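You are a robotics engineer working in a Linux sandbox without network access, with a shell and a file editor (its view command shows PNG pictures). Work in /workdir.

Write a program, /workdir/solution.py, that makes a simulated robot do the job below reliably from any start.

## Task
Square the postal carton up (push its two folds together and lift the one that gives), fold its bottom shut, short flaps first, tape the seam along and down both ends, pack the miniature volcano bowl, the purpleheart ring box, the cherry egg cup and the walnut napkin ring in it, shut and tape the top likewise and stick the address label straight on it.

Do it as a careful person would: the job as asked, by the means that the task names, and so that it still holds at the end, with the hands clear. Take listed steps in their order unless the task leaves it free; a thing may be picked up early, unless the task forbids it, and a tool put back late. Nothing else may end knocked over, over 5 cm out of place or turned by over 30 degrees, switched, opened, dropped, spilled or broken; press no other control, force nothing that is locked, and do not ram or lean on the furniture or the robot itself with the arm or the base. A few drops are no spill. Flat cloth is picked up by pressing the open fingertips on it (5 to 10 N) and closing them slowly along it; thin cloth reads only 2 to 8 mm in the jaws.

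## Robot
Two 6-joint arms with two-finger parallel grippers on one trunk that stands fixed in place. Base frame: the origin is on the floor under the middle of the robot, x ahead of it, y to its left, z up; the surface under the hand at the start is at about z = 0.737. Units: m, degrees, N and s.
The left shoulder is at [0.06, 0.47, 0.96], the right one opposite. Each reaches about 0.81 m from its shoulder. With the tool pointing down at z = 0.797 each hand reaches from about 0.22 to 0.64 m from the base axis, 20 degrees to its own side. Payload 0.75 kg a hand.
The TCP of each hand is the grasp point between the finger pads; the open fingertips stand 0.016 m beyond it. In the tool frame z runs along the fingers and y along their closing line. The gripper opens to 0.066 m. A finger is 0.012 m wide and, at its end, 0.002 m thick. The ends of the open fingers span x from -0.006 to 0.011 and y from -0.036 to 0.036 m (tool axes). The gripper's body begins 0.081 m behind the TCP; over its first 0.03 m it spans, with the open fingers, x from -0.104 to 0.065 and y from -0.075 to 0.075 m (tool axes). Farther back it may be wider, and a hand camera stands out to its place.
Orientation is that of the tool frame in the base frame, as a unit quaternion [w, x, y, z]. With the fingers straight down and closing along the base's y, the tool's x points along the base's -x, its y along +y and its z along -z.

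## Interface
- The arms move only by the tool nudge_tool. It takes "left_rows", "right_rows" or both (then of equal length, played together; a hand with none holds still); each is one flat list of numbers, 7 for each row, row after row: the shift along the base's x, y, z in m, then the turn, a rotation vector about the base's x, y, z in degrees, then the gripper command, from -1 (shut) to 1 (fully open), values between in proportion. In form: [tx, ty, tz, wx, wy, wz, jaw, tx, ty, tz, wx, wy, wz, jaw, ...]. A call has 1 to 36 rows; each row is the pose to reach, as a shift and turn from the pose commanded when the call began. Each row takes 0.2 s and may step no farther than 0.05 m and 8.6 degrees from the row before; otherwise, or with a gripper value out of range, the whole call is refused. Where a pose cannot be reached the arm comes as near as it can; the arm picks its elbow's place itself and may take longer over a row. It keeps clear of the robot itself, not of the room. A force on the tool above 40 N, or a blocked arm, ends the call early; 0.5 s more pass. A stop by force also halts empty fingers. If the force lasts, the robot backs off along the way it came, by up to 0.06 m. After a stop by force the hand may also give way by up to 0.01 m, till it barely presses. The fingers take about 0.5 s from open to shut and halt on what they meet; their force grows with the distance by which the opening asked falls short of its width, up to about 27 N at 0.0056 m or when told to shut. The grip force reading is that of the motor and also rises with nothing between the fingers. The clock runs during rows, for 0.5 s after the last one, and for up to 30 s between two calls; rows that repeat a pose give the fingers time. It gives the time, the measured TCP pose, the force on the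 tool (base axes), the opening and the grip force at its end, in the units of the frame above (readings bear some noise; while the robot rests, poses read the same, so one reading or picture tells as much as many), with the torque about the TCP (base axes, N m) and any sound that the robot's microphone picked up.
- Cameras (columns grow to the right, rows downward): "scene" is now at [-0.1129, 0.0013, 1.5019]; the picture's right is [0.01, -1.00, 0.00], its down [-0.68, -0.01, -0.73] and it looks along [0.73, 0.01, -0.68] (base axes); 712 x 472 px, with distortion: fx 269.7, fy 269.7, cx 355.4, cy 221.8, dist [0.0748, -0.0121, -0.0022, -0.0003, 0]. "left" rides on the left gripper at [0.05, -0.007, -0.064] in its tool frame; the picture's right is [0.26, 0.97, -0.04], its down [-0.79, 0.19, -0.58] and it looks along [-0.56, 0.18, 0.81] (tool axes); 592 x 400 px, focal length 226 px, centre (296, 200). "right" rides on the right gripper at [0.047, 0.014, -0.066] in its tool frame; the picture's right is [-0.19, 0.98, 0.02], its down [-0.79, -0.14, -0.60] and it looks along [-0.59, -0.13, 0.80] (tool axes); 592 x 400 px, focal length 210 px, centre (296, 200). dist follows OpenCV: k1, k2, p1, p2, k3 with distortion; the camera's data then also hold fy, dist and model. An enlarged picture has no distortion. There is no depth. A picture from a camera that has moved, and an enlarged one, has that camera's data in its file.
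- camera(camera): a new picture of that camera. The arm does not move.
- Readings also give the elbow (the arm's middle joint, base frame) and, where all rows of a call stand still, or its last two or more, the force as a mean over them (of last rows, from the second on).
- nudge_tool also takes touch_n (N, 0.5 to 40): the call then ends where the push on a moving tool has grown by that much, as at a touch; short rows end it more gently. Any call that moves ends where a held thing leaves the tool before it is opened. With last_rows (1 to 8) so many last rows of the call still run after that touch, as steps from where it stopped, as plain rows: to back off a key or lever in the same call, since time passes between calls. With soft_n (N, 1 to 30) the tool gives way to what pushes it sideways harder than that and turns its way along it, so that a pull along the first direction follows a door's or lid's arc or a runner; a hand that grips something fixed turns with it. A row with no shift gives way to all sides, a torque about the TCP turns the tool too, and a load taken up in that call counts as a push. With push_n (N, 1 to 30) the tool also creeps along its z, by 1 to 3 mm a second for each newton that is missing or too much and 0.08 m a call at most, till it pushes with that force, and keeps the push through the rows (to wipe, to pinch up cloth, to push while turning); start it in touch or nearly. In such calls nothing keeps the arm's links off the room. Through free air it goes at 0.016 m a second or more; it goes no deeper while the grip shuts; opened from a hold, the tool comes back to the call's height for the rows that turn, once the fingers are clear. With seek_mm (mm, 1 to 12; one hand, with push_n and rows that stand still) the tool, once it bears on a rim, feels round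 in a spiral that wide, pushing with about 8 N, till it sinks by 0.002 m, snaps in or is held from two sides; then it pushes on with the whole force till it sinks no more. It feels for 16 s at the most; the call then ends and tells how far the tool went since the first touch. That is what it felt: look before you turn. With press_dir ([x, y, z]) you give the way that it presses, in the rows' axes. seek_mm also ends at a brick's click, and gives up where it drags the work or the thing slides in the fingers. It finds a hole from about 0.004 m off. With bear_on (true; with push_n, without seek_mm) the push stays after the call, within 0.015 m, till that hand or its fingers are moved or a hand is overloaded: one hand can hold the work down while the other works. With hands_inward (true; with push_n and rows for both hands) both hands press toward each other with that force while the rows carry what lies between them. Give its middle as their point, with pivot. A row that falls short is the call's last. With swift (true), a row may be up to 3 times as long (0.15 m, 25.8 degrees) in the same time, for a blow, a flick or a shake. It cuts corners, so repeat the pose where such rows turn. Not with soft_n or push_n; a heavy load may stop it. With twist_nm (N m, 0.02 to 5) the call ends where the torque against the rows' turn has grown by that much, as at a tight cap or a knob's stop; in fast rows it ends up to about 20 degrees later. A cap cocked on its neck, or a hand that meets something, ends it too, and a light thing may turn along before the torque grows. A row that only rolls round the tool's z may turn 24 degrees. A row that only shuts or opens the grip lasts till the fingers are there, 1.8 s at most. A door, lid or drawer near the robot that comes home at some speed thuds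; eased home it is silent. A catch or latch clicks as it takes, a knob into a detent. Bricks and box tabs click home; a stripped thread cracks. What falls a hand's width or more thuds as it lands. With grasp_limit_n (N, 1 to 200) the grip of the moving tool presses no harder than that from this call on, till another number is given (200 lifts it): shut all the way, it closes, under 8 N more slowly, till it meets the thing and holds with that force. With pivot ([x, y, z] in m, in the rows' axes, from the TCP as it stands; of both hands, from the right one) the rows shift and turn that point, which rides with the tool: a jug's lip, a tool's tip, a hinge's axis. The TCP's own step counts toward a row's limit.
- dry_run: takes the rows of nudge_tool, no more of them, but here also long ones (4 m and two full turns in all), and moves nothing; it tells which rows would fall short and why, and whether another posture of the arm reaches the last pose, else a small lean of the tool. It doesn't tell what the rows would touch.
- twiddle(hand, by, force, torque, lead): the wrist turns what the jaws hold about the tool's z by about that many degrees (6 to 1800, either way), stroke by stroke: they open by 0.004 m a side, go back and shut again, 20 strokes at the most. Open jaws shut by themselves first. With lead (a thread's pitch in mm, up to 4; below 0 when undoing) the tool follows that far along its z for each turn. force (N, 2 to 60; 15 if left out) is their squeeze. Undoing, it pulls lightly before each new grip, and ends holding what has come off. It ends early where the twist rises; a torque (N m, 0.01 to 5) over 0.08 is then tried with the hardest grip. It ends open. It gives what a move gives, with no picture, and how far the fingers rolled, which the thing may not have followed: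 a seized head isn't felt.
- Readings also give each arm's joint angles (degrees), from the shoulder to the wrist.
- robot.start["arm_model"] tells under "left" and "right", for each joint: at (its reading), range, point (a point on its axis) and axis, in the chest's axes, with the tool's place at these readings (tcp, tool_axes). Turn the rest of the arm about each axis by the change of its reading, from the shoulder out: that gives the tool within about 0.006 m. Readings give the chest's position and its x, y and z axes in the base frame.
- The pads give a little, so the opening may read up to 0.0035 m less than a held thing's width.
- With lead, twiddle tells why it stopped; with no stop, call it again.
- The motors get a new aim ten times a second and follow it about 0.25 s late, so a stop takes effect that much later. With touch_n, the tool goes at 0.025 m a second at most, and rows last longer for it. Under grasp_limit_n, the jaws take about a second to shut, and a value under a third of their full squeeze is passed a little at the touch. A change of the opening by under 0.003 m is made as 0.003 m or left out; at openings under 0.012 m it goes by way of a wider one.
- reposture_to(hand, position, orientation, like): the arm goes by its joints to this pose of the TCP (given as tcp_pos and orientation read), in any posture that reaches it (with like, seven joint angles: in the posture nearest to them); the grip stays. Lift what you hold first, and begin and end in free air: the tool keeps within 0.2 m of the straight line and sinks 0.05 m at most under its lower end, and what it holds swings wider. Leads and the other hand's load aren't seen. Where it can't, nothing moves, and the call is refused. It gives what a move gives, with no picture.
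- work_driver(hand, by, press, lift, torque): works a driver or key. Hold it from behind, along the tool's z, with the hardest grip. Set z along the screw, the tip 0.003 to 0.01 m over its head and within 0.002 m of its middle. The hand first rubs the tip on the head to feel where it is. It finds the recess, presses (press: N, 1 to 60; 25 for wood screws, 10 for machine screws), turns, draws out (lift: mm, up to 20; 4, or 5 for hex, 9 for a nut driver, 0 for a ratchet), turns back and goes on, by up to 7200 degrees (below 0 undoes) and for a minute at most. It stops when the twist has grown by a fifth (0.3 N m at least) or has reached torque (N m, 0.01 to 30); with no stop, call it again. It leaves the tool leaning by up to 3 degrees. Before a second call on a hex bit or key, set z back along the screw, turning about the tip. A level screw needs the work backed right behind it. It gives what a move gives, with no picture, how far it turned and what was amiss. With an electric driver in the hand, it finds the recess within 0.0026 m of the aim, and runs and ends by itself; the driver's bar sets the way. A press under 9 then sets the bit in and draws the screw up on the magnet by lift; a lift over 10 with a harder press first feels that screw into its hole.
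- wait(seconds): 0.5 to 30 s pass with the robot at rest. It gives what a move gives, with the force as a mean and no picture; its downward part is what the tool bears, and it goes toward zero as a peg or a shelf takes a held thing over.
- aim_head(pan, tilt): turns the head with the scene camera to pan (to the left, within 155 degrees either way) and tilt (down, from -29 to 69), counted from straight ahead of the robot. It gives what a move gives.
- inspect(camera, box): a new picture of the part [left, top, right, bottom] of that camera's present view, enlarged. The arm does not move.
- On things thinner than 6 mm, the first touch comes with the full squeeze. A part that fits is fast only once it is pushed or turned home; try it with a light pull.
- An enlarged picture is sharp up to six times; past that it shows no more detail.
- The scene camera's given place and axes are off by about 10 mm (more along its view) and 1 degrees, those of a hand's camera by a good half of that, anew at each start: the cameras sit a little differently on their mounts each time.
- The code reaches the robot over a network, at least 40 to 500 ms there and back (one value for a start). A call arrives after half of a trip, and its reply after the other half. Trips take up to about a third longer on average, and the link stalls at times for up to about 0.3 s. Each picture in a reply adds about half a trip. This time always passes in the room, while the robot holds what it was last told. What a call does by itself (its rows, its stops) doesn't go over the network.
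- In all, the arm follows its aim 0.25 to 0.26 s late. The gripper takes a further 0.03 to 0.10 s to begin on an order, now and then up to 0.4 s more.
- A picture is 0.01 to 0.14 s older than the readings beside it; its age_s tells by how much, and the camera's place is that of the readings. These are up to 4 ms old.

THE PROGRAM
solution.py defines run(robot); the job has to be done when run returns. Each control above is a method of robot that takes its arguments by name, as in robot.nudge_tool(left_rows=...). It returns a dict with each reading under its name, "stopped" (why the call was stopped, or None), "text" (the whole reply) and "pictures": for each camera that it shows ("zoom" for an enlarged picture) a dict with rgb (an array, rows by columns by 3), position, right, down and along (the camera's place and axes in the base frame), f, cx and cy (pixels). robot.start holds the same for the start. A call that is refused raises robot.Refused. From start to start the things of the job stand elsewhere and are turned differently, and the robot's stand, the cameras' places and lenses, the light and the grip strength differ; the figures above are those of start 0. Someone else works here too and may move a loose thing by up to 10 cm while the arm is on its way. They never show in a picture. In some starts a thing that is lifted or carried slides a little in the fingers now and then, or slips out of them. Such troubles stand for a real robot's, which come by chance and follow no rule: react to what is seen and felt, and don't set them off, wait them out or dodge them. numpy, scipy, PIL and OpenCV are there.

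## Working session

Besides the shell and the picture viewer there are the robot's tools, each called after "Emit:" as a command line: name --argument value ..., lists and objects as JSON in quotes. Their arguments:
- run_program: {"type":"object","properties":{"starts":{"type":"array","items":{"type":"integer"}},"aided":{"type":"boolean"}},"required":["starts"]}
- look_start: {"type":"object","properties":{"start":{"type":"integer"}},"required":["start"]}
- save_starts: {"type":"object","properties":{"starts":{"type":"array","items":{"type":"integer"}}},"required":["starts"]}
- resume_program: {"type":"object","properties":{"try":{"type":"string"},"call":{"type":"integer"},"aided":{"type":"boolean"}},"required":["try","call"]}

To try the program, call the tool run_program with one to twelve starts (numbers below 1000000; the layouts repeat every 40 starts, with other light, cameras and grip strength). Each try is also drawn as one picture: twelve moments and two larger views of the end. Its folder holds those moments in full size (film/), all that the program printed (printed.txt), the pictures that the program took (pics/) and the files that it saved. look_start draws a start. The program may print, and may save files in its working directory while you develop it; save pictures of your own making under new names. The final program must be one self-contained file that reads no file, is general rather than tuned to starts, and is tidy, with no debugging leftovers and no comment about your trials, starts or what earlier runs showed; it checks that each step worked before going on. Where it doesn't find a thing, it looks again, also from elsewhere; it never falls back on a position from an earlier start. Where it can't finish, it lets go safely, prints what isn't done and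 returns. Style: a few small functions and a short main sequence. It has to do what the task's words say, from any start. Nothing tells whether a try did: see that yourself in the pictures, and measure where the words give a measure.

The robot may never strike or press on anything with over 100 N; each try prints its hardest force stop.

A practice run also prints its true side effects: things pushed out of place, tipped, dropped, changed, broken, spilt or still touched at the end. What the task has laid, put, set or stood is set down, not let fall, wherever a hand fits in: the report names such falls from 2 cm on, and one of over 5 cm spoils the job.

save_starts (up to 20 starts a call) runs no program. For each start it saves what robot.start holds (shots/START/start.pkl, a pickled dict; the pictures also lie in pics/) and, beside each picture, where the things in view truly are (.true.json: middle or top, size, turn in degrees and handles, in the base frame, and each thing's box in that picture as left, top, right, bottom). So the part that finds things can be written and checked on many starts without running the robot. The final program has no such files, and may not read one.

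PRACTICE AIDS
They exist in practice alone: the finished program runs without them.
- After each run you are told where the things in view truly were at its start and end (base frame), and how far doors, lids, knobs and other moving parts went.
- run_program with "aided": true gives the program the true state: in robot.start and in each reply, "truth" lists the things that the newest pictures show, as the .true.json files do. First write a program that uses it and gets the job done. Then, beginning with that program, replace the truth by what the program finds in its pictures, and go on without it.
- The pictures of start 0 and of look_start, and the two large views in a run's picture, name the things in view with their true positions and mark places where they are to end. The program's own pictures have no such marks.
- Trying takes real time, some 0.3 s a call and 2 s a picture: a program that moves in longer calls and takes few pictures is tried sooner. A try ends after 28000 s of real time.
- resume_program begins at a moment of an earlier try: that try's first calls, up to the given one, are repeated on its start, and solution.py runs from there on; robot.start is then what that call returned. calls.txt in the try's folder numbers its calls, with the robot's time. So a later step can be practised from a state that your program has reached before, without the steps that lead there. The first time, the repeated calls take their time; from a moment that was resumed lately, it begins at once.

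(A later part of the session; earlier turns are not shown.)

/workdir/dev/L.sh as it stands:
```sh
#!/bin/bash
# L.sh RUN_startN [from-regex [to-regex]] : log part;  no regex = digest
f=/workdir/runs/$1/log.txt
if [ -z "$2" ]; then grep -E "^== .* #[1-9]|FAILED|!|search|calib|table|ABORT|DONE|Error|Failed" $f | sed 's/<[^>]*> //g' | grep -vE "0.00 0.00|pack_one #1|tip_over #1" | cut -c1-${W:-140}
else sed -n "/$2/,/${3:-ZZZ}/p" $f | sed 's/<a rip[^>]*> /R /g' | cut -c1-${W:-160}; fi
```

```bash
cd /workdir && ls runs | tail -15 && wc -l src/*
```

```text
116_start272
116_start37
117_start246
118_start260
118_start261
118_start262
118_start263
118_start266
118_start268
118_start269
118_start279
118_start286
118_start293
118_start295
118_start311
  241 src/a_core.py
  124 src/b_plan.py
  141 src/c_vision.py
  300 src/d_things.py
  137 src/e_items.py
  339 src/f_carton.py
  298 src/g_tape.py
   88 src/h_label.py
   75 src/i_job.py
 1743 total
```

```bash
cd /workdir && cat src/d_things.py src/i_job.py
```

```text
LONG, SHORT, WALL, FLAP, BOARD = 0.21, 0.15, 0.101, 0.075, 0.004
LEVEL = (90, 90, 90, 90)
LYING, UPRIGHT, ON_END = np.eye(3), turn(X, 90), turn(Y, 90) @ turn(X, 90)
LABEL, FEEDER = np.array([0.114, 0.076, 0.0003]), 0.075
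CUP, RING, CASE, BOWL = ITEMS = "egg cup", "napkin ring", "ring box", "volcano bowl"
Kind = namedtuple("Kind", "area turns parts_mm")
KINDS = {
    "carton": Kind(((0.24, 0.62), (-0.38, 0.14)), 90, None),
    "tape gun": Kind(((0.3, 0.64), (-0.64, -0.22)), 90, [
        *turned((54, 5, 54, 53), (37, 52, 37, 53.2), (14, 53, 14, 58), at=(37, 9, 0)), *turned((12, 5, 12, 55), at=(140, -50, 0)),
        block((107, -11.7, 29), [(46, -87.5, 0), (0.3, 0, 0), (0, 0, 48)]), block((-87, -17, 29), np.diag((125, 20, 31))),
        np.array([[(-38, -32, z), (140, -54, z), (70, 23, z), (-38, 23, z)] for z in (0.4, 3.4)])]),
    "label feeder": Kind(((0.42, 0.68), (-0.12, 0.36)), 70, [
        block(1000 * FEEDER * Z, np.diag(1000 * LABEL)), block((31, 0, 36), np.diag((108, 119, 72)))]),
    "screw rack": Kind(((0.32, 0.6), (0.1, 0.5)), 90, [
        block((0, 0, 14), np.diag((240, 60, 28))), block((100, 0, 102), np.diag((14, 70, 14)))]),
    CUP: Kind(((0.22, 0.68), (-0.2, 0.4)), 0, turned((19, 0, 19, 1.5), (19.5, 22, 23, 40.5), (20.5, 39, 20.5, 40.7))),
    RING: Kind(((0.22, 0.68), (-0.2, 0.4)), 0, turned((23, 0, 24.5, 8.5), (24, 24, 23.5, 31), (17, 30, 17, 31.2))),
    CASE: Kind(((0.22, 0.68), (-0.2, 0.4)), 0, turned((22.5, 0, 22.5, 28.5), (6, 37, 6, 37.5))),
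    BOWL: Kind(((0.22, 0.68), (-0.2, 0.4)), 90, [turned((12, 0, 21, 12))[0] * (1.3, 1, 1), *turned((13, 12.2, 4.5, 21))])}


def rigid_shape(name, size=1.0):
    return [part * size / 1000 for part in KINDS[name].parts_mm]


def toppled(name, size):
    """An item that lies on its side."""
    parts = placed(rigid_shape(name, size), Pose(0 * Z, turn(Y, 85)))
    return [part - bounds(parts, 0).centre for part in parts]


def carton_shape(stance, base, shut, angle, *flaps):
    """Each wall with its two flaps. The carton's own axes run along its front wall, toward the flaps that move, and to the back.

    Shut flaps span the whole end, since tape hides their seam."""
    end, parts = slope(X, angle), []
    for k, (along, middle) in enumerate(((X, -SHORT * end), (end, LONG * X), (-X, SHORT * end), (-end, -LONG * X))):
        out = np.cross(Y, along)
        middle, (length, height) = (middle + BOARD * out) / 2, (SHORT, WALL - 2 * BOARD) if k % 2 else (LONG, WALL)
        parts.append(block(middle, (length * along, height * Y, BOARD * out)))
        for side, fold, whole in ((Y, np.radians(flaps[k]), shut), (-Y, 0, base)):
            flap = -2 * middle if whole else FLAP * (side * np.cos(fold) - out * np.sin(fold))
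            parts.append(block(middle + (height * side + flap) / 2, ((length - 0.006) * along, flap, BOARD * unit(np.cross(along, flap)))))
    parts = np.array(parts) @ stance.T
    return parts - parts[..., 2].min() * Z


def placed(parts, pose):
    return [part @ pose.R.T + pose.p for part in parts]


class Thing(namedtuple("Thing", "shape table place spread")):
    """Something on the table. Its place is x, y, yaw and the numbers of its shape; each is unsure by its spread."""

    def model(self, x, y, yaw, *own):
        return placed(self.shape(*own), Pose((x, y, self.table), turn(Z, yaw)))

    parts = property(lambda self: self.model(*self.place))
    solid = property(lambda self: bounds(self.parts, self.place[2]))
    pose = property(lambda self: Pose(np.array([*self.place[:2], self.table]), turn(Z, self.place[2])))


class Carton(namedtuple("Carton", "centre yaw angle stance flaps base", defaults=(2, LYING, (0, 0, 0, 0), False))):
    """The angle is that of its walls. Upright, its flaps are the left, far, right and near one; base: those below are shut."""
    axes = property(lambda self: turn(Z, self.yaw) @ self.stance)
    upright = property(lambda self: self.stance[2, 1] > 0.5)
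    seam = property(lambda self: heading(self.yaw))
    left = property(lambda self: heading(self.yaw + 90))
    rim = property(lambda self: self.centre + (WALL / 2 - 0.003) * Z)
    lid = property(lambda self: self.centre + (WALL + BOARD) / 2 * Z)


PARK = Pose(np.array([0.3, 0.45, 1.03]), DOWN), Pose(np.array([0.4, -0.45, 1.12]), DOWN)


class Worker(Rig):
    """The robot with what it has seen."""
    gun_out = pressed = False

    def __init__(self, robot):
        super().__init__(robot)
        self.table, self.things, self.matches, self.carton, self.hoped, self.attempt = 0.74, {}, {}, None, [], 0
        self.call("aim_head", pan=-10, tilt=52)
        self.head = self.view("scene")

    def view(self, camera):
        view = View(self.call("camera", camera=camera)["pictures"][camera], np.zeros(6))
        if camera in SIDE:
            arm = getattr(self, camera)
            R = arm.R @ arm.told.R.T
            view.correct(np.r_[arm.p + R @ (view.eye - arm.told.p) - view.eye, np.radians(rotvec(R))])
        return view

    def look(self, points, border, camera="scene"):
        """An enlarged picture of some points, with a border in metres."""
        view = self.head if camera == "scene" else self.view(camera)
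        pixels = view.pixel(np.reshape(points, (-1, 1, 3)) + border * np.vstack([view.axes.T, -view.axes.T]))
        box = np.clip([(pixels.real.min(), pixels.imag.min()), (pixels.real.max(), pixels.imag.max())], 0, view.size - 1)
        return Shot(self.call("inspect", camera=camera, box=[int(v) for v in box.flat])["pictures"]["zoom"], view.error)

    def look_for(self, name, points, border, camera="scene"):
        shot = self.look(points, border, camera)
        for other in self.things.keys() - {name} if name in ITEMS else ():
            shot.blank(self.things[other].parts)
        return shot

    def look_closely(self, name, guesses):
        shot = self.look_for(name, np.vstack([corners(guess.parts) for guess in guesses]), 0.07 if name in ITEMS else 0.04)
        match, place, guess = best_of((*fit(shot, guess.model, guess.place, guess.spread), guess) for guess in guesses)
        if name == "carton" and guess.spread[-1] > 1:
            for k, doubt in zip(range(4, 8), 2 * (0.018, 0.005)):
                place[k] = max((place[k], *range(-20, 111, 10)), key=lambda fold: shot.match(
                    guess.model(*place[:k], fold, *place[k + 1:]), 3) - doubt * (fold != place[k]))
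            match, place = fit(shot, guess.model, place, np.divide(guess.spread, 2), (4, 2, 1))
        return match, guess._replace(place=place)

    def seek(self, name, guesses, best):
        """Search for a thing with the head, for a lost item also on its side, and then with a hand's camera."""
        (area, turns, _), known = KINDS[name], guesses if best else []
        side, least = "left" if sum(area[1]) > 0 else "right", 0.17 if name == "carton" else 0.28
        rounds = [(camera, guesses, 30 if known and name == "carton" else turns) for camera in ("scene", side)]
        if known and name in ITEMS:
            upright, fallen = ([guesses[0]._replace(shape=partial(shape, name))] for shape in (rigid_shape, toppled))
            rounds = [("scene", upright, turns), ("scene", fallen, 180), (side, upright, turns)]
        for camera, shapes, turns in rounds:
            self.swing(*PARK)
            if camera == side:
                self.swing(**{side: Pose(np.array([0.28, 0.2 * SIDE[side], 1.1]), DOWN)})
            shot = self.look_for(name, list(product(*area, [self.table])), 0.04 if name in ITEMS else 0.13, camera)
            self.swing(*PARK)
            match, thing = self.look_closely(name, [*known, best_of(search(shot, guess, area, turns) for guess in shapes)[1]])
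            known = [thing]
            if match > max(least, 0.6 * best):
                break
        if match <= least:
            raise Failed(f"the {name} was not found")
        return match, thing

    def see(self, name, guesses=None):
        """Look at a thing where it should be, and seek it if it matches much worse than it did at best."""
        guesses, best = guesses or [self.things[name]], self.matches.get(name, 0)
        match, thing = self.look_closely(name, guesses) if best else (0, None)
        if match <= 0.72 * best:
            log('  search', name, f'{match:.2f} {best:.2f}')  # dbg
            best *= 0.8
            match, thing = self.seek(name, guesses, best)
        seen(self, name, thing, match)  # dbg
        self.things[name], self.matches[name] = thing, max(match, best)
        return thing

    def approach(self, name, left=None, right=None):
        """Take the hands near a thing and see that it is still there."""
        before = corners(self.things[name].parts)
        self.swing(left, right)
        shifts = corners(self.see(name).parts) - before
        if norm(shifts.mean(0)) > 0.007 or name not in ITEMS and np.abs(shifts).max() > 0.015:
            raise Failed(f"the {name} was moved")
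        self.swing(left, right)

    def solids(self, *without):
        """The things seen on the table, and its crowded back and left end, as blocks."""
        found = [TABLE_BACK]
        for name, thing in self.things.items():
            if name not in without:
                found += [thing.solid] if name in (*ITEMS, "carton") else [bounds([part], thing.place[2]) for part in thing.parts]
            if name == "screw rack":
                found.append(Solid(thing.pose.p + 0.17 * thing.pose.R[:, 1], thing.pose.R[:, 0], (0.2, 0.12), 0.0, self.table + 0.07))
        return found


def lying(fold, yaw, angle=2):
    """The carton lying on its front wall, with its left fold at a point of the table."""
    return Carton(fold + (LONG * heading(yaw) + SHORT * slope(heading(yaw), angle)) / 2 + BOARD * Z, yaw, angle)


def left_fold(carton):
    return carton.centre - lying(np.zeros(3), carton.yaw, carton.angle).centre


def as_carton(thing):
    (stance, base, _), (yaw, angle, *flaps) = thing.shape.args, thing.place[2:]
    return Carton(corners(thing.parts[::3]).mean(0), yaw, max(angle, 1), stance, flaps, base)


def as_thing(carton, table):
    shut = norm(np.subtract(carton.flaps, LEVEL)) < 1
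    return Thing(partial(carton_shape, carton.stance, carton.base, shut), table, (*carton.centre[:2], carton.yaw, carton.angle, *carton.flaps),
                 (0.012, 0.012, 5, min(5, carton.angle / 3), *4 * [6 if carton.upright and not shut else 0.01]))


def see_carton(g, *cartons):
    """Look which of these states the carton is in, and just how."""
    g.swing(*PARK)
    g.carton = as_carton(g.see("carton", [as_thing(carton, g.table) for carton in cartons]))
    return g.carton


WEDGE = np.array([(3.1 + s * (5.5 + d / 4), y, 16.3 - d) for d in (0, 10, 26) for y in (0.3 + d / 26, 2.3 + 0.31 * d) for s in (1, -1)]) / 1000
SHOWN = np.array([[(0.3, 0.2, 0.9), (0.42, 0.18, 0.89), (0.44, -0.06, 0.9), (0.29, -0.08, 0.89), (0.3, 0.05, 0.97)],
                  [(0.3, -0.36, 0.9), (0.46, -0.3, 0.9), (0.44, -0.08, 0.9), (0.3, 0.05, 0.89), (0.3, -0.15, 0.97)]])
USUAL_ERRORS = np.r_[3 * [0.008], 3 * [0.015], 2 * [0.7, 0.6, 0, 0.7, 2.5, 2, 2.5, 0.004, 0.004, 0.003]]


def showing_poses(g, arm, point, random):
    """Poses of all kinds in which the head sees both open fingertips at a point."""
    for R in Rot.from_quat(random.normal(size=(3000, 4))).as_matrix():
        pose, (across, _, along) = tip_at(point, R, OPEN), np.abs(unit(g.head.eye - point) @ R)
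        if across > 0.45 and along < 0.7 and ease(arm, [pose], [TABLE._replace(top=0.86), TABLE_BACK]) > 0.8 and abs(arm.angles(pose)[4]) < 110:
            yield pose


def fingertips(arm, before, shot):
    """The pixels of the open fingertips that have come into a picture, each with its place on the hand."""
    change = shot.tone - before.tone
    dark = np.median(shot.tone[change[..., 0] < np.percentile(change[..., 0], 3)], 0)
    finger = np.sign(norm(change, axis=-1) - np.maximum(0.25, norm(shot.tone - dark, axis=-1))) * (norm(before.tone - dark, axis=-1) > 0.35)
    wedges, matches = [(WEDGE + arm.gap / 2 * Y) * (1, s, 1) for s in (1, -1)], []
    for wedge in wedges:
        end, whole = (cv2.fillConvexPoly(np.zeros_like(finger), shot.hull(arm.p + part @ arm.R.T), 1) for part in (wedge[:8], wedge))
        shape = (2 * whole - 1) * cv2.dilate(end, np.ones((19, 19)))
        matches.append(cv2.matchTemplate(np.pad(finger, 120), shape, cv2.TM_CCORR) / (np.abs(shape).sum() + 1))
    for wedge, own, other in zip(wedges, matches, matches[::-1]):
        (x, y), tip = cv2.minMaxLoc(own + cv2.dilate(other, np.ones((31, 31))))[3], wedge[:4].mean(0)
        if own[y, x] > 0.72:
            yield shot.pixel(arm.p + arm.R @ tip) + complex(x - 120, y - 120), tip


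def calibrate(g):
    """Set the head's camera and both arms right by the sight of the fingertips."""
    sights, random = [], np.random.default_rng(0)
    for arm, points in zip(g.arms, SHOWN):
        g.swing(*PARK)
        for point, before in [(point, g.look(point, 0.075)) for point in points]:
            for pose in islice(showing_poses(g, arm, point, random), 3):
                arm.swing(pose)
                shot = g.look(point, 0.075)
                sights += [(arm, arm.q, before, *found) for found in fingertips(arm, before, shot)]

    def misses(errors):
        eye, g.left.error, g.right.error = np.split(errors * USUAL_ERRORS, (6, 16))
        d = np.array([(view.correct(eye).pixel(*placed([tip], arm.pose(q))) - pixel) / view.f for arm, q, view, pixel, tip in sights])
        return np.r_[1000 * d.real, 1000 * d.imag, errors]
    errors = least_squares(misses, least_squares(misses, np.zeros(26), loss="soft_l1").x, loss="cauchy", f_scale=2).x
    r = np.abs(misses(errors)[:-26])  # dbg
    eye, g.left.error, g.right.error = np.split(errors * USUAL_ERRORS, (6, 16))
    g.head.correct(eye)
    log('calib', len(sights), f'{np.median(r):.2f} {np.percentile(r, 90):.1f} |', fmt(eye * 1000), *('| ' + fmt(a.error * np.r_[7 * [10], 3 * [1000]]) for a in g.arms))  # dbg


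def near_edge(g):
    """The line, as x for y, at which the head sees the dark floor give way to the table."""
    y, lines = np.linspace(-0.05, 0.3, 80), list(product(np.arange(-0.16, 0.17, 0.02), np.arange(0.19, 0.33, 0.003)))
    points = np.array([np.c_[np.polyval(line, y), y, 0 * y + g.table] for line in lines])
    shot = g.look(points[:, ::79], 0.03)
    far, near = (sample(shot.tone, shot.pixel(points + shift * X)) for shift in (0.004, -0.004))
    return lines[(far - near).sum((1, 2)).argmax()]


def find_one(g, names):
    """Search for the first of some things. Items look alike from afar, so a close look tells which one it has found."""
    def guess(name, place):
        own = (1,) if name in ITEMS else ()
        return [Thing(partial(rigid_shape, name), g.table, (*place[:3], *own), (0.005, 0.005, 5, *np.multiply(own, 0.04)))]
    place = g.see(names[0], guess(names[0], (0, 0, 0))).place
    if names[0] in ITEMS and names[1:]:
        del g.things[names[0]], g.matches[names[0]]
        match, thing, name = best_of((*g.look_closely(name, guess(name, place)), name) for name in names)
        g.things[name], g.matches[name] = thing, match


def find_flat(g):
    """The flat carton. The table's edge can pass for that of a flap, but only the true place is of one colour all over."""
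    flat = see_carton(g, Carton(np.zeros(3), -90), Carton(np.zeros(3), 90))
    shot, face = g.look(flat.centre, 0.25), np.array([list(product(np.linspace(-0.16, 0.16, 30), np.linspace(-0.11, 0.11, 20), [0]))])

    def mottle(centre):
        colours = sample(shot.tone, shot.pixel(centre + face @ flat.axes.T))[0, :, 1:]
        return np.abs(colours - np.median(colours, 0)).mean() * (1 + 8 * norm(centre - flat.centre))
    return flat._replace(centre=min((flat.centre + s * FLAP * flat.left for s in (0, -1, 1)), key=mottle))


def survey(g):
    """Find the table's height by a touch on the flat carton, and then every thing."""
    calibrate(g)
    flat = find_flat(g)
    touch = tip_at(flat.centre + 0.03 * Z, tool_axes(slope(heading(40), -80), -X), SHUT)
    g.right.swing(above(touch, 0.04))
    g.right.move(touch, free=True)
    feel_down(g.right, 0.05)
    g.table = g.right.tip[2] - 0.0132
    g.right.move(above(touch, 0.04))
    g.swing(*(pose._replace(jaw=OPEN) for pose in PARK))
    see_carton(g, flat)
    while missing := [name for name in KINDS if name not in g.things]:
        find_one(g, missing)
    g.gun_home, g.edge = g.things["tape gun"], near_edge(g)
    log('table edge', fmt(V(np.polyval(g.edge, 0.1) * 1000, g.edge[0] * 57)))  # dbg


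def lift_clear(arm, height):
    """Draw a hand back and take it up; by the shoulder alone where that is out of reach."""
    way = [above(shifted(arm.goal, -0.035 * arm.R[:, 2]), up) for up in (0.005, height - 0.02)]
    arm.move(*way if ease(arm, way) > -0.5 else [arm.pose(arm.q - 15 * np.eye(7)[1])._replace(jaw=arm.goal.jaw)], step=0.015)


def let_go(g):
    """Put down what the hands hold and take them clear."""
    trouble = Failed, g.robot.Refused
    if g.right.tool.weight and g.right.gap > 0.012:
        with suppress(*trouble):
            lift_clear(g.right, np.clip(1.1 - g.right.p[2], 0.09, 0.14))
        with suppress(*trouble):
            put_gun(g)
    for arm in g.arms:
        arm.tool = FINGERS
        with suppress(*trouble):
            g.call("wait", seconds=1)
            if arm.goal.jaw == SHUT and arm.gap > 0.001:
                feel_down(arm, 0.25)
            arm.move(Pose(arm.p, arm.R, min(OPEN, (arm.gap + 0.012) / 0.033 - 1)), hold=2, grasp_limit_n=200)
            lift_clear(arm, np.clip(1 - arm.p[2], 0.04, 0.2))


def until(g, step, done):
    """Take a step, and again as long as a look shows that it is not done."""
    reason = "it did not work"
    for g.attempt in range(6):
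        g.hoped = []
        begin(g, step)  # dbg
        try:
            centre_box(g)
            step(g)
        except (Failed, g.robot.Refused) as trouble:
            reason = trouble
            note(g, f'FAILED {trouble} @{traceback.extract_tb(trouble.__traceback__)[1].lineno}')  # dbg
            let_go(g)
        see_carton(g, *g.hoped, g.carton)
        with suppress(Failed):
            if done(g):
                return
    raise Failed(reason)


def shutting(end):
    return [(f"folding the short {end} flaps", fold_short_flaps, lambda g: min(g.carton.flaps[1::2]) > 82 - 5 * g.attempt),
            (f"folding the long {end} flaps", fold_long_flaps, lambda g: min(g.carton.flaps[::2]) > 35),
            (f"taping the {end}", tape, taped)]


JOB = [("squaring the carton up", square_up, lambda g: g.carton.angle > 75),
       ("standing it on end", stand, lambda g: g.carton.upright),
       *shutting("bottom"),
       ("turning it over", tip_over, lambda g: g.carton.upright and g.carton.base),
       ("spreading the top flaps", spread_flaps, lambda g: max(g.carton.flaps[::2]) < 15 * g.attempt - 6),
       *((f"packing thing {k}", pack_one, lambda g, k=k: len(unpacked(g)) <= 4 - k) for k in (1, 2, 3, 4)),
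       *shutting("top"),
       ("laying the label on", lay_label, lambda g: see_label(g)[0] > 0.3),
       ("pressing it on straight", press_label, labelled),
       ("putting the tape gun back", tidy_up, lambda g: not g.gun_out)]


def run(robot):
    g, to_do = Worker(robot), list(JOB)
    try:
        survey(g)
        while to_do:
            until(g, *to_do[0][1:])
            del to_do[0]
        print("The carton is packed, taped and labelled.")
    except Exception as trouble:
        let_go(g)
        print(f"Stopped, as {trouble}. Not done: " + "; ".join(name for name, _, _ in to_do))
```

```bash
cd /workdir && W=170 dev/L.sh 118_start262 0 200 | tail -30; cat runs/118_start262/calls.txt | tail -32 | cut -c1-150
```

```text
calib 54 0.63 1.8 | 2 8 2 -1 13 -7 | 5 1 0 -2 -10 -9 9 -1 -1 -2 | 8 -4 0 7 -27 -7 -15 0 -1 1
  search carton 0.00 0.00
  89 carton 0.34 347 -13 -90 1 0 -0 -0 -0 | e ? yaw -89 tilt 0 a -1 
  106 carton 0.34 349 -13 -90 1 0 -0 0 -0 | e ? yaw -89 tilt 0 a -1 
  search tape gun 0.00 0.00
  108 tape gun 0.66 450 -439 39 | e 1 -4 yaw 39
  search label feeder 0.00 0.00
  110 label feeder 0.76 546 117 1 | e 2 -3 yaw -89
  search screw rack 0.00 0.00
  112 screw rack 0.45 467 305 1 | e 4 -1 yaw -89
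  search egg cup 0.00 0.00
  search napkin ring 0.00 0.00
ABORT , (0, 0, 0))).place
            ~~~~~^^^^^^^^^^^^^^^^^^^^^^^^^^^^^^^^^^^^^^
  File "solution.py", line 655, in see
    match, thing = self.seek(name, guesses, best)
                   ~~~~~~~~~^^^^^^^^^^^^^^^^^^^^^
  File "solution.py", line 645, in seek
    raise Failed(f"the {name} was not found")
<run_path>.Failed: the napkin ring was not found

100 179.9 s nudge_tool
101 180.7 s nudge_tool
102 181.5 s nudge_tool
103 182.2 s nudge_tool
104 183.4 s nudge_tool
105 187.2 s nudge_tool
106 187.3 s inspect
107 187.9 s inspect
108 190.7 s inspect
109 190.9 s inspect
110 192.1 s inspect
111 192.3 s inspect
112 193.3 s inspect
113 193.5 s inspect
114 194.1 s inspect
115 194.3 s inspect
116 194.6 s inspect
117 194.8 s inspect
118 194.9 s inspect
119 195.1 s inspect
120 195.7 s inspect
121 198.0 s nudge_tool
122 198.1 s camera
123 198.2 s inspect
124 200.5 s nudge_tool
125 200.9 s inspect
126 202.7 s wait
127 203.8 s nudge_tool
128 205.4 s nudge_tool
129 207.0 s wait
130 208.2 s nudge_tool
131 209.8 s nudge_tool
```

```bash
cd /workdir && cat src/c_vision.py; cat dev/vs.py; cat dev/sh.py
```

```text
class View:
    """A camera, set right by a shift and a turn. Pixels are complex numbers: column + 1j * row."""

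    def __init__(self, picture, error):
        self.f, self.middle, self.size = picture["f"], picture["cx"] + 1j * picture["cy"], np.array(picture["rgb"].shape[1::-1])
        self.given = picture["position"], np.column_stack([picture[k] for k in ("right", "down", "along")])
        self.correct(error)

    def correct(self, error):
        self.error, self.eye, self.axes = error, self.given[0] + error[:3], Rot.from_rotvec(error[3:]).as_matrix() @ self.given[1]
        return self

    def pixel(self, points):
        d = (points - self.eye) @ self.axes
        return self.middle + self.f * (d[..., 0] + 1j * d[..., 1]) / np.maximum(d[..., 2], 0.01)

    def hull(self, points):
        pixels = self.pixel(points)
        return cv2.convexHull(np.int32(np.c_[pixels.real, pixels.imag].round()))


class Shot(View):
    """A picture with its tones (brightness, redness, yellowness) and the doubled directions of its edges."""

    def __init__(self, picture, error):
        super().__init__(picture, error)
        self.rgb = picture["rgb"]  # dbg
        light = np.log(cv2.GaussianBlur(np.float32(picture["rgb"]), (0, 0), 1) + 8)
        self.tone = light @ np.float32([[1 / 3, 1, 0.5], [1 / 3, -1, 0.5], [1 / 3, 0, -1]])
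        edges = (cv2.Sobel(self.tone, -1, 1, 0) + 1j * cv2.Sobel(self.tone, -1, 0, 1)) ** 2
        edges = (edges / (np.median(np.abs(edges), (0, 1)) + 1e-6)).sum(-1)
        self.edges = np.float32(np.dstack([edges.real, edges.imag]) / (np.abs(edges) + 30)[..., None])

    def keep_white(self):
        """Keep only the edges around what is whitest."""
        white = cv2.morphologyEx(self.tone[..., 0] - self.tone[..., 2], cv2.MORPH_CLOSE, np.ones((15, 15)))
        self.edges *= cv2.morphologyEx(np.uint8(white > np.percentile(white, 98) - 0.3), cv2.MORPH_GRADIENT, np.ones((9, 9)))[..., None]

    def blank(self, parts):
        """Drop the edges that belong to a known thing."""
        hull = self.hull(corners(parts))
        cv2.polylines(cv2.fillConvexPoly(self.edges, hull, 0), [hull], True, 0, 4)

    def matcher(self, parts, blur, hiders=()):
        """A function that tells, for sets of these parts' corners, how well their outline lies on the picture's edges."""
        a, b, t = outline(parts, self, max(3, 1.5 * blur), hiders)
        field = cv2.GaussianBlur(self.edges, (0, 0), blur)

        def match(points):
            pixels = np.complex64(self.pixel(points))
            d = pixels[:, b] - pixels[:, a] + np.float32(1e-6)
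            return -(sample(field, pixels[:, a] + t * d).view(np.complex64)[..., 0] * d.conj() / d).real.mean(-1)
        return match if len(t) else lambda points: np.zeros(len(points))

    def match(self, parts, blur=1, hiders=()):
        return self.matcher(parts, blur, hiders)(corners(parts)[None])[0]


def sample(image, pixels):
    return cv2.remap(image, np.float32(pixels.real), np.float32(pixels.imag), cv2.INTER_LINEAR)


def block(centre, edges):
    """A part is a convex body between two rings of corners. This one has three edge vectors."""
    return centre + np.array([[(-1, -1, s), (1, -1, s), (1, 1, s), (-1, 1, s)] for s in (-1, 1)]) @ np.array(edges) / 2


def turned(*profiles, at=(0, 0, 0)):
    """Round upright parts, each from the radius and height of its lower and its upper rim."""
    ring = np.array([heading(a) for a in range(0, 360, 15)])
    return [at + np.array([r0 * ring + h0 * Z, r1 * ring + h1 * Z]) for r0, h0, r1, h1 in profiles]


def corners(parts):
    return np.concatenate(parts, None).reshape(-1, 3)


def hidden(points, eye, part):
    planes = ConvexHull(part.reshape(-1, 3)).equations
    near, far = (p @ planes[:, :3].T + planes[:, 3] + 1e-4 for p in (eye, points))
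    t = near / (near - far + 1e-12)
    return np.where(near > far, t, 0).max(-1) < np.minimum(np.where(near < far, t, 1).min(-1), 1)


def outline(parts, view, spacing, hiders):
    """Points on the visible edges of parts, each as the numbers of two corners and its share of the way between them."""
    points, lines, first = corners(parts), [], 0
    for low, high in parts:
        k = np.arange(len(low))
        facing = (np.cross(np.roll(low, -1, 0) - low, high - low) * (view.eye - low)).sum(-1) > 0
        sides, rim = k[(facing != np.roll(facing, 1)) | (len(k) == 4)], np.c_[k, np.roll(k, -1)]
        lines.append(first + np.vstack([rim, rim + len(k), np.c_[sides, sides + len(k)]]))
        first += 2 * len(k)
    lines = np.vstack(lines)
    ends = np.r_[0, np.cumsum(np.abs(np.diff(view.pixel(points)[lines])))]
    t, line = np.modf(np.interp(np.arange(0.5, ends[-1], spacing), ends, range(len(ends))))
    a, b = lines[line.astype(int)].T
    points = points[a] + t[:, None] * (points[b] - points[a])
    seen = ~np.any([hidden(points, view.eye, part) for part in (*parts, *hiders)], 0)
    return a[seen], b[seen], np.float32(t[seen])


def fit(shot, model, guess, spread, blurs=(8, 4, 2, 1), hiders=()):
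    """The best match of a model with a picture, and the model's numbers for it, about so far from a guess."""
    best, scatter, random = np.array(guess, float), 0, np.random.default_rng(0)
    for blur in blurs:
        parts = model(*best)
        match, points = shot.matcher(parts, blur, hiders), corners(parts)
        slopes = np.array([corners(model(*best + step)) - points for step in np.diag(spread) / 20]) * 20
        mean, scatter = np.zeros(len(best)), scatter + np.eye(len(best)) * (blur / blurs[0]) ** 2
        for _ in range(4):
            trials = random.multivariate_normal(mean, scatter, 100 * len(best))
            doubt = 0.002 / blur * ((trials + (best - guess) / spread) ** 2).sum(1)
            elite = trials[np.argsort(doubt - match(points + np.tensordot(trials, slopes, 1)))[:6 * len(best)]]
            mean, scatter = elite.mean(0), 1.5 * np.cov(elite.T)
        best += mean * spread
    return shot.match(model(*best), 1, hiders), best


def best_of(scored):
    return max(scored, key=lambda pair: pair[0])


def search(shot, thing, area, turns):
    """The best match of a thing anywhere in an area, turned by up to so many degrees either way, and the thing there."""
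    size = norm(corners(thing.shape(*thing.place[3:]))[:, :2], axis=1).max()
    grain, found = 0.002 + size / 70, []
    tiles = np.ceil(np.ptp(area, axis=1) / (0.12 + 1.3 * size)).astype(int)
    tile, blur, stride = np.ptp(area, axis=1) / tiles, grain * shot.f / norm(shot.eye - (*np.mean(area, 1), thing.table)), 200 * grain / size
    shifts = np.array(list(product(*(np.arange(-side / 2, side / 2, 1.4 * grain) for side in tile), [0])))
    for i, j, yaw in product(*map(range, tiles), np.arange(-turns, turns + 1, stride)):
        place = np.r_[np.min(area, 1) + tile * (i + 0.5, j + 0.5), thing.place[2] + yaw, thing.place[3:]]
        parts = thing.model(*place)
        matches = shot.matcher(parts, blur)(corners(parts) + shifts[:, None])
        place[:2] += shifts[matches.argmax(), :2]
        found.append((matches.max(), *place))
    spread = (grain, grain, stride / 2, *thing.spread[3:])
    match, place = best_of(fit(shot, thing.model, guess[1:], spread, (blur, (blur + 1) / 2, 1)) for guess in sorted(found)[-5:])
    return match, thing._replace(place=place)
import os,glob,sys
sys.path.insert(0,'/workdir/dev'); os.makedirs('/tmp/vs',exist_ok=True); os.chdir('/tmp/vs')
exec(''.join(open(f).read() for f in sorted(glob.glob('/workdir/src/?_*.py'))+['/workdir/dev/hooks.py']))
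from data import shots as _shots
from tools import load,save
def shots(run): return {k:(F,{_name(t['name']):t for t in tr.values()},r,n) for k,(F,tr,r,n) in _shots(run).items()}
def at_call(run): return {v[3]:v for v in shots(run).values()}
src=open('/workdir/dev/vt.py').read(); exec(src[src.index('def fmt'):src.index('N={')])
def arm_of(side,r): return Arm(side,types.SimpleNamespace(robot=types.SimpleNamespace(start=r)))
def state(run,n=10**9):
    global _G
    f=open(f'/workdir/runs/{run}/states.pkl','rb'); S={}
    while True:
        try: k,b=pickle.load(f); S[k]=b
        except EOFError: break
    _G=g=_Worker.__new__(_Worker); g.__dict__.update(_Un(io.BytesIO(S[max([k for k in S if k<=n] or [min(S)])])).load()); return g
def calls(run):
    f=open(f'/workdir/runs/{run}/calls.pkl','rb'); n=pickle.load(open(f'/workdir/runs/{run}/start.pkl','rb'))['n']; C={}
    while True:
        try: n+=1; C[n]=pickle.load(f)
        except EOFError: return C
# sh.py RUN:CALL ... -> pics/m.png
from vs import *
A=[a.split(':') for a in sys.argv[1:]]; S={r:at_call(r) for r,_ in A}
ims=[cv2.putText(np.ascontiguousarray(cv2.resize(load(S[r][int(n)][0])['rgb'],(600,400),interpolation=cv2.INTER_AREA)),f'{r[9:]}:{n}',(2,16),0,.6,(255,255,0),2) for r,ns in A for n in ns.split(',')]
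tile(ims,2 if len(ims) in(1,2,4) else 3)
```

```bash
cd /workdir/dev && export OMP_NUM_THREADS=1 && python3 sh.py 118_start262:113,114,115,119,120,123 && echo ok
```

```text
ok
```

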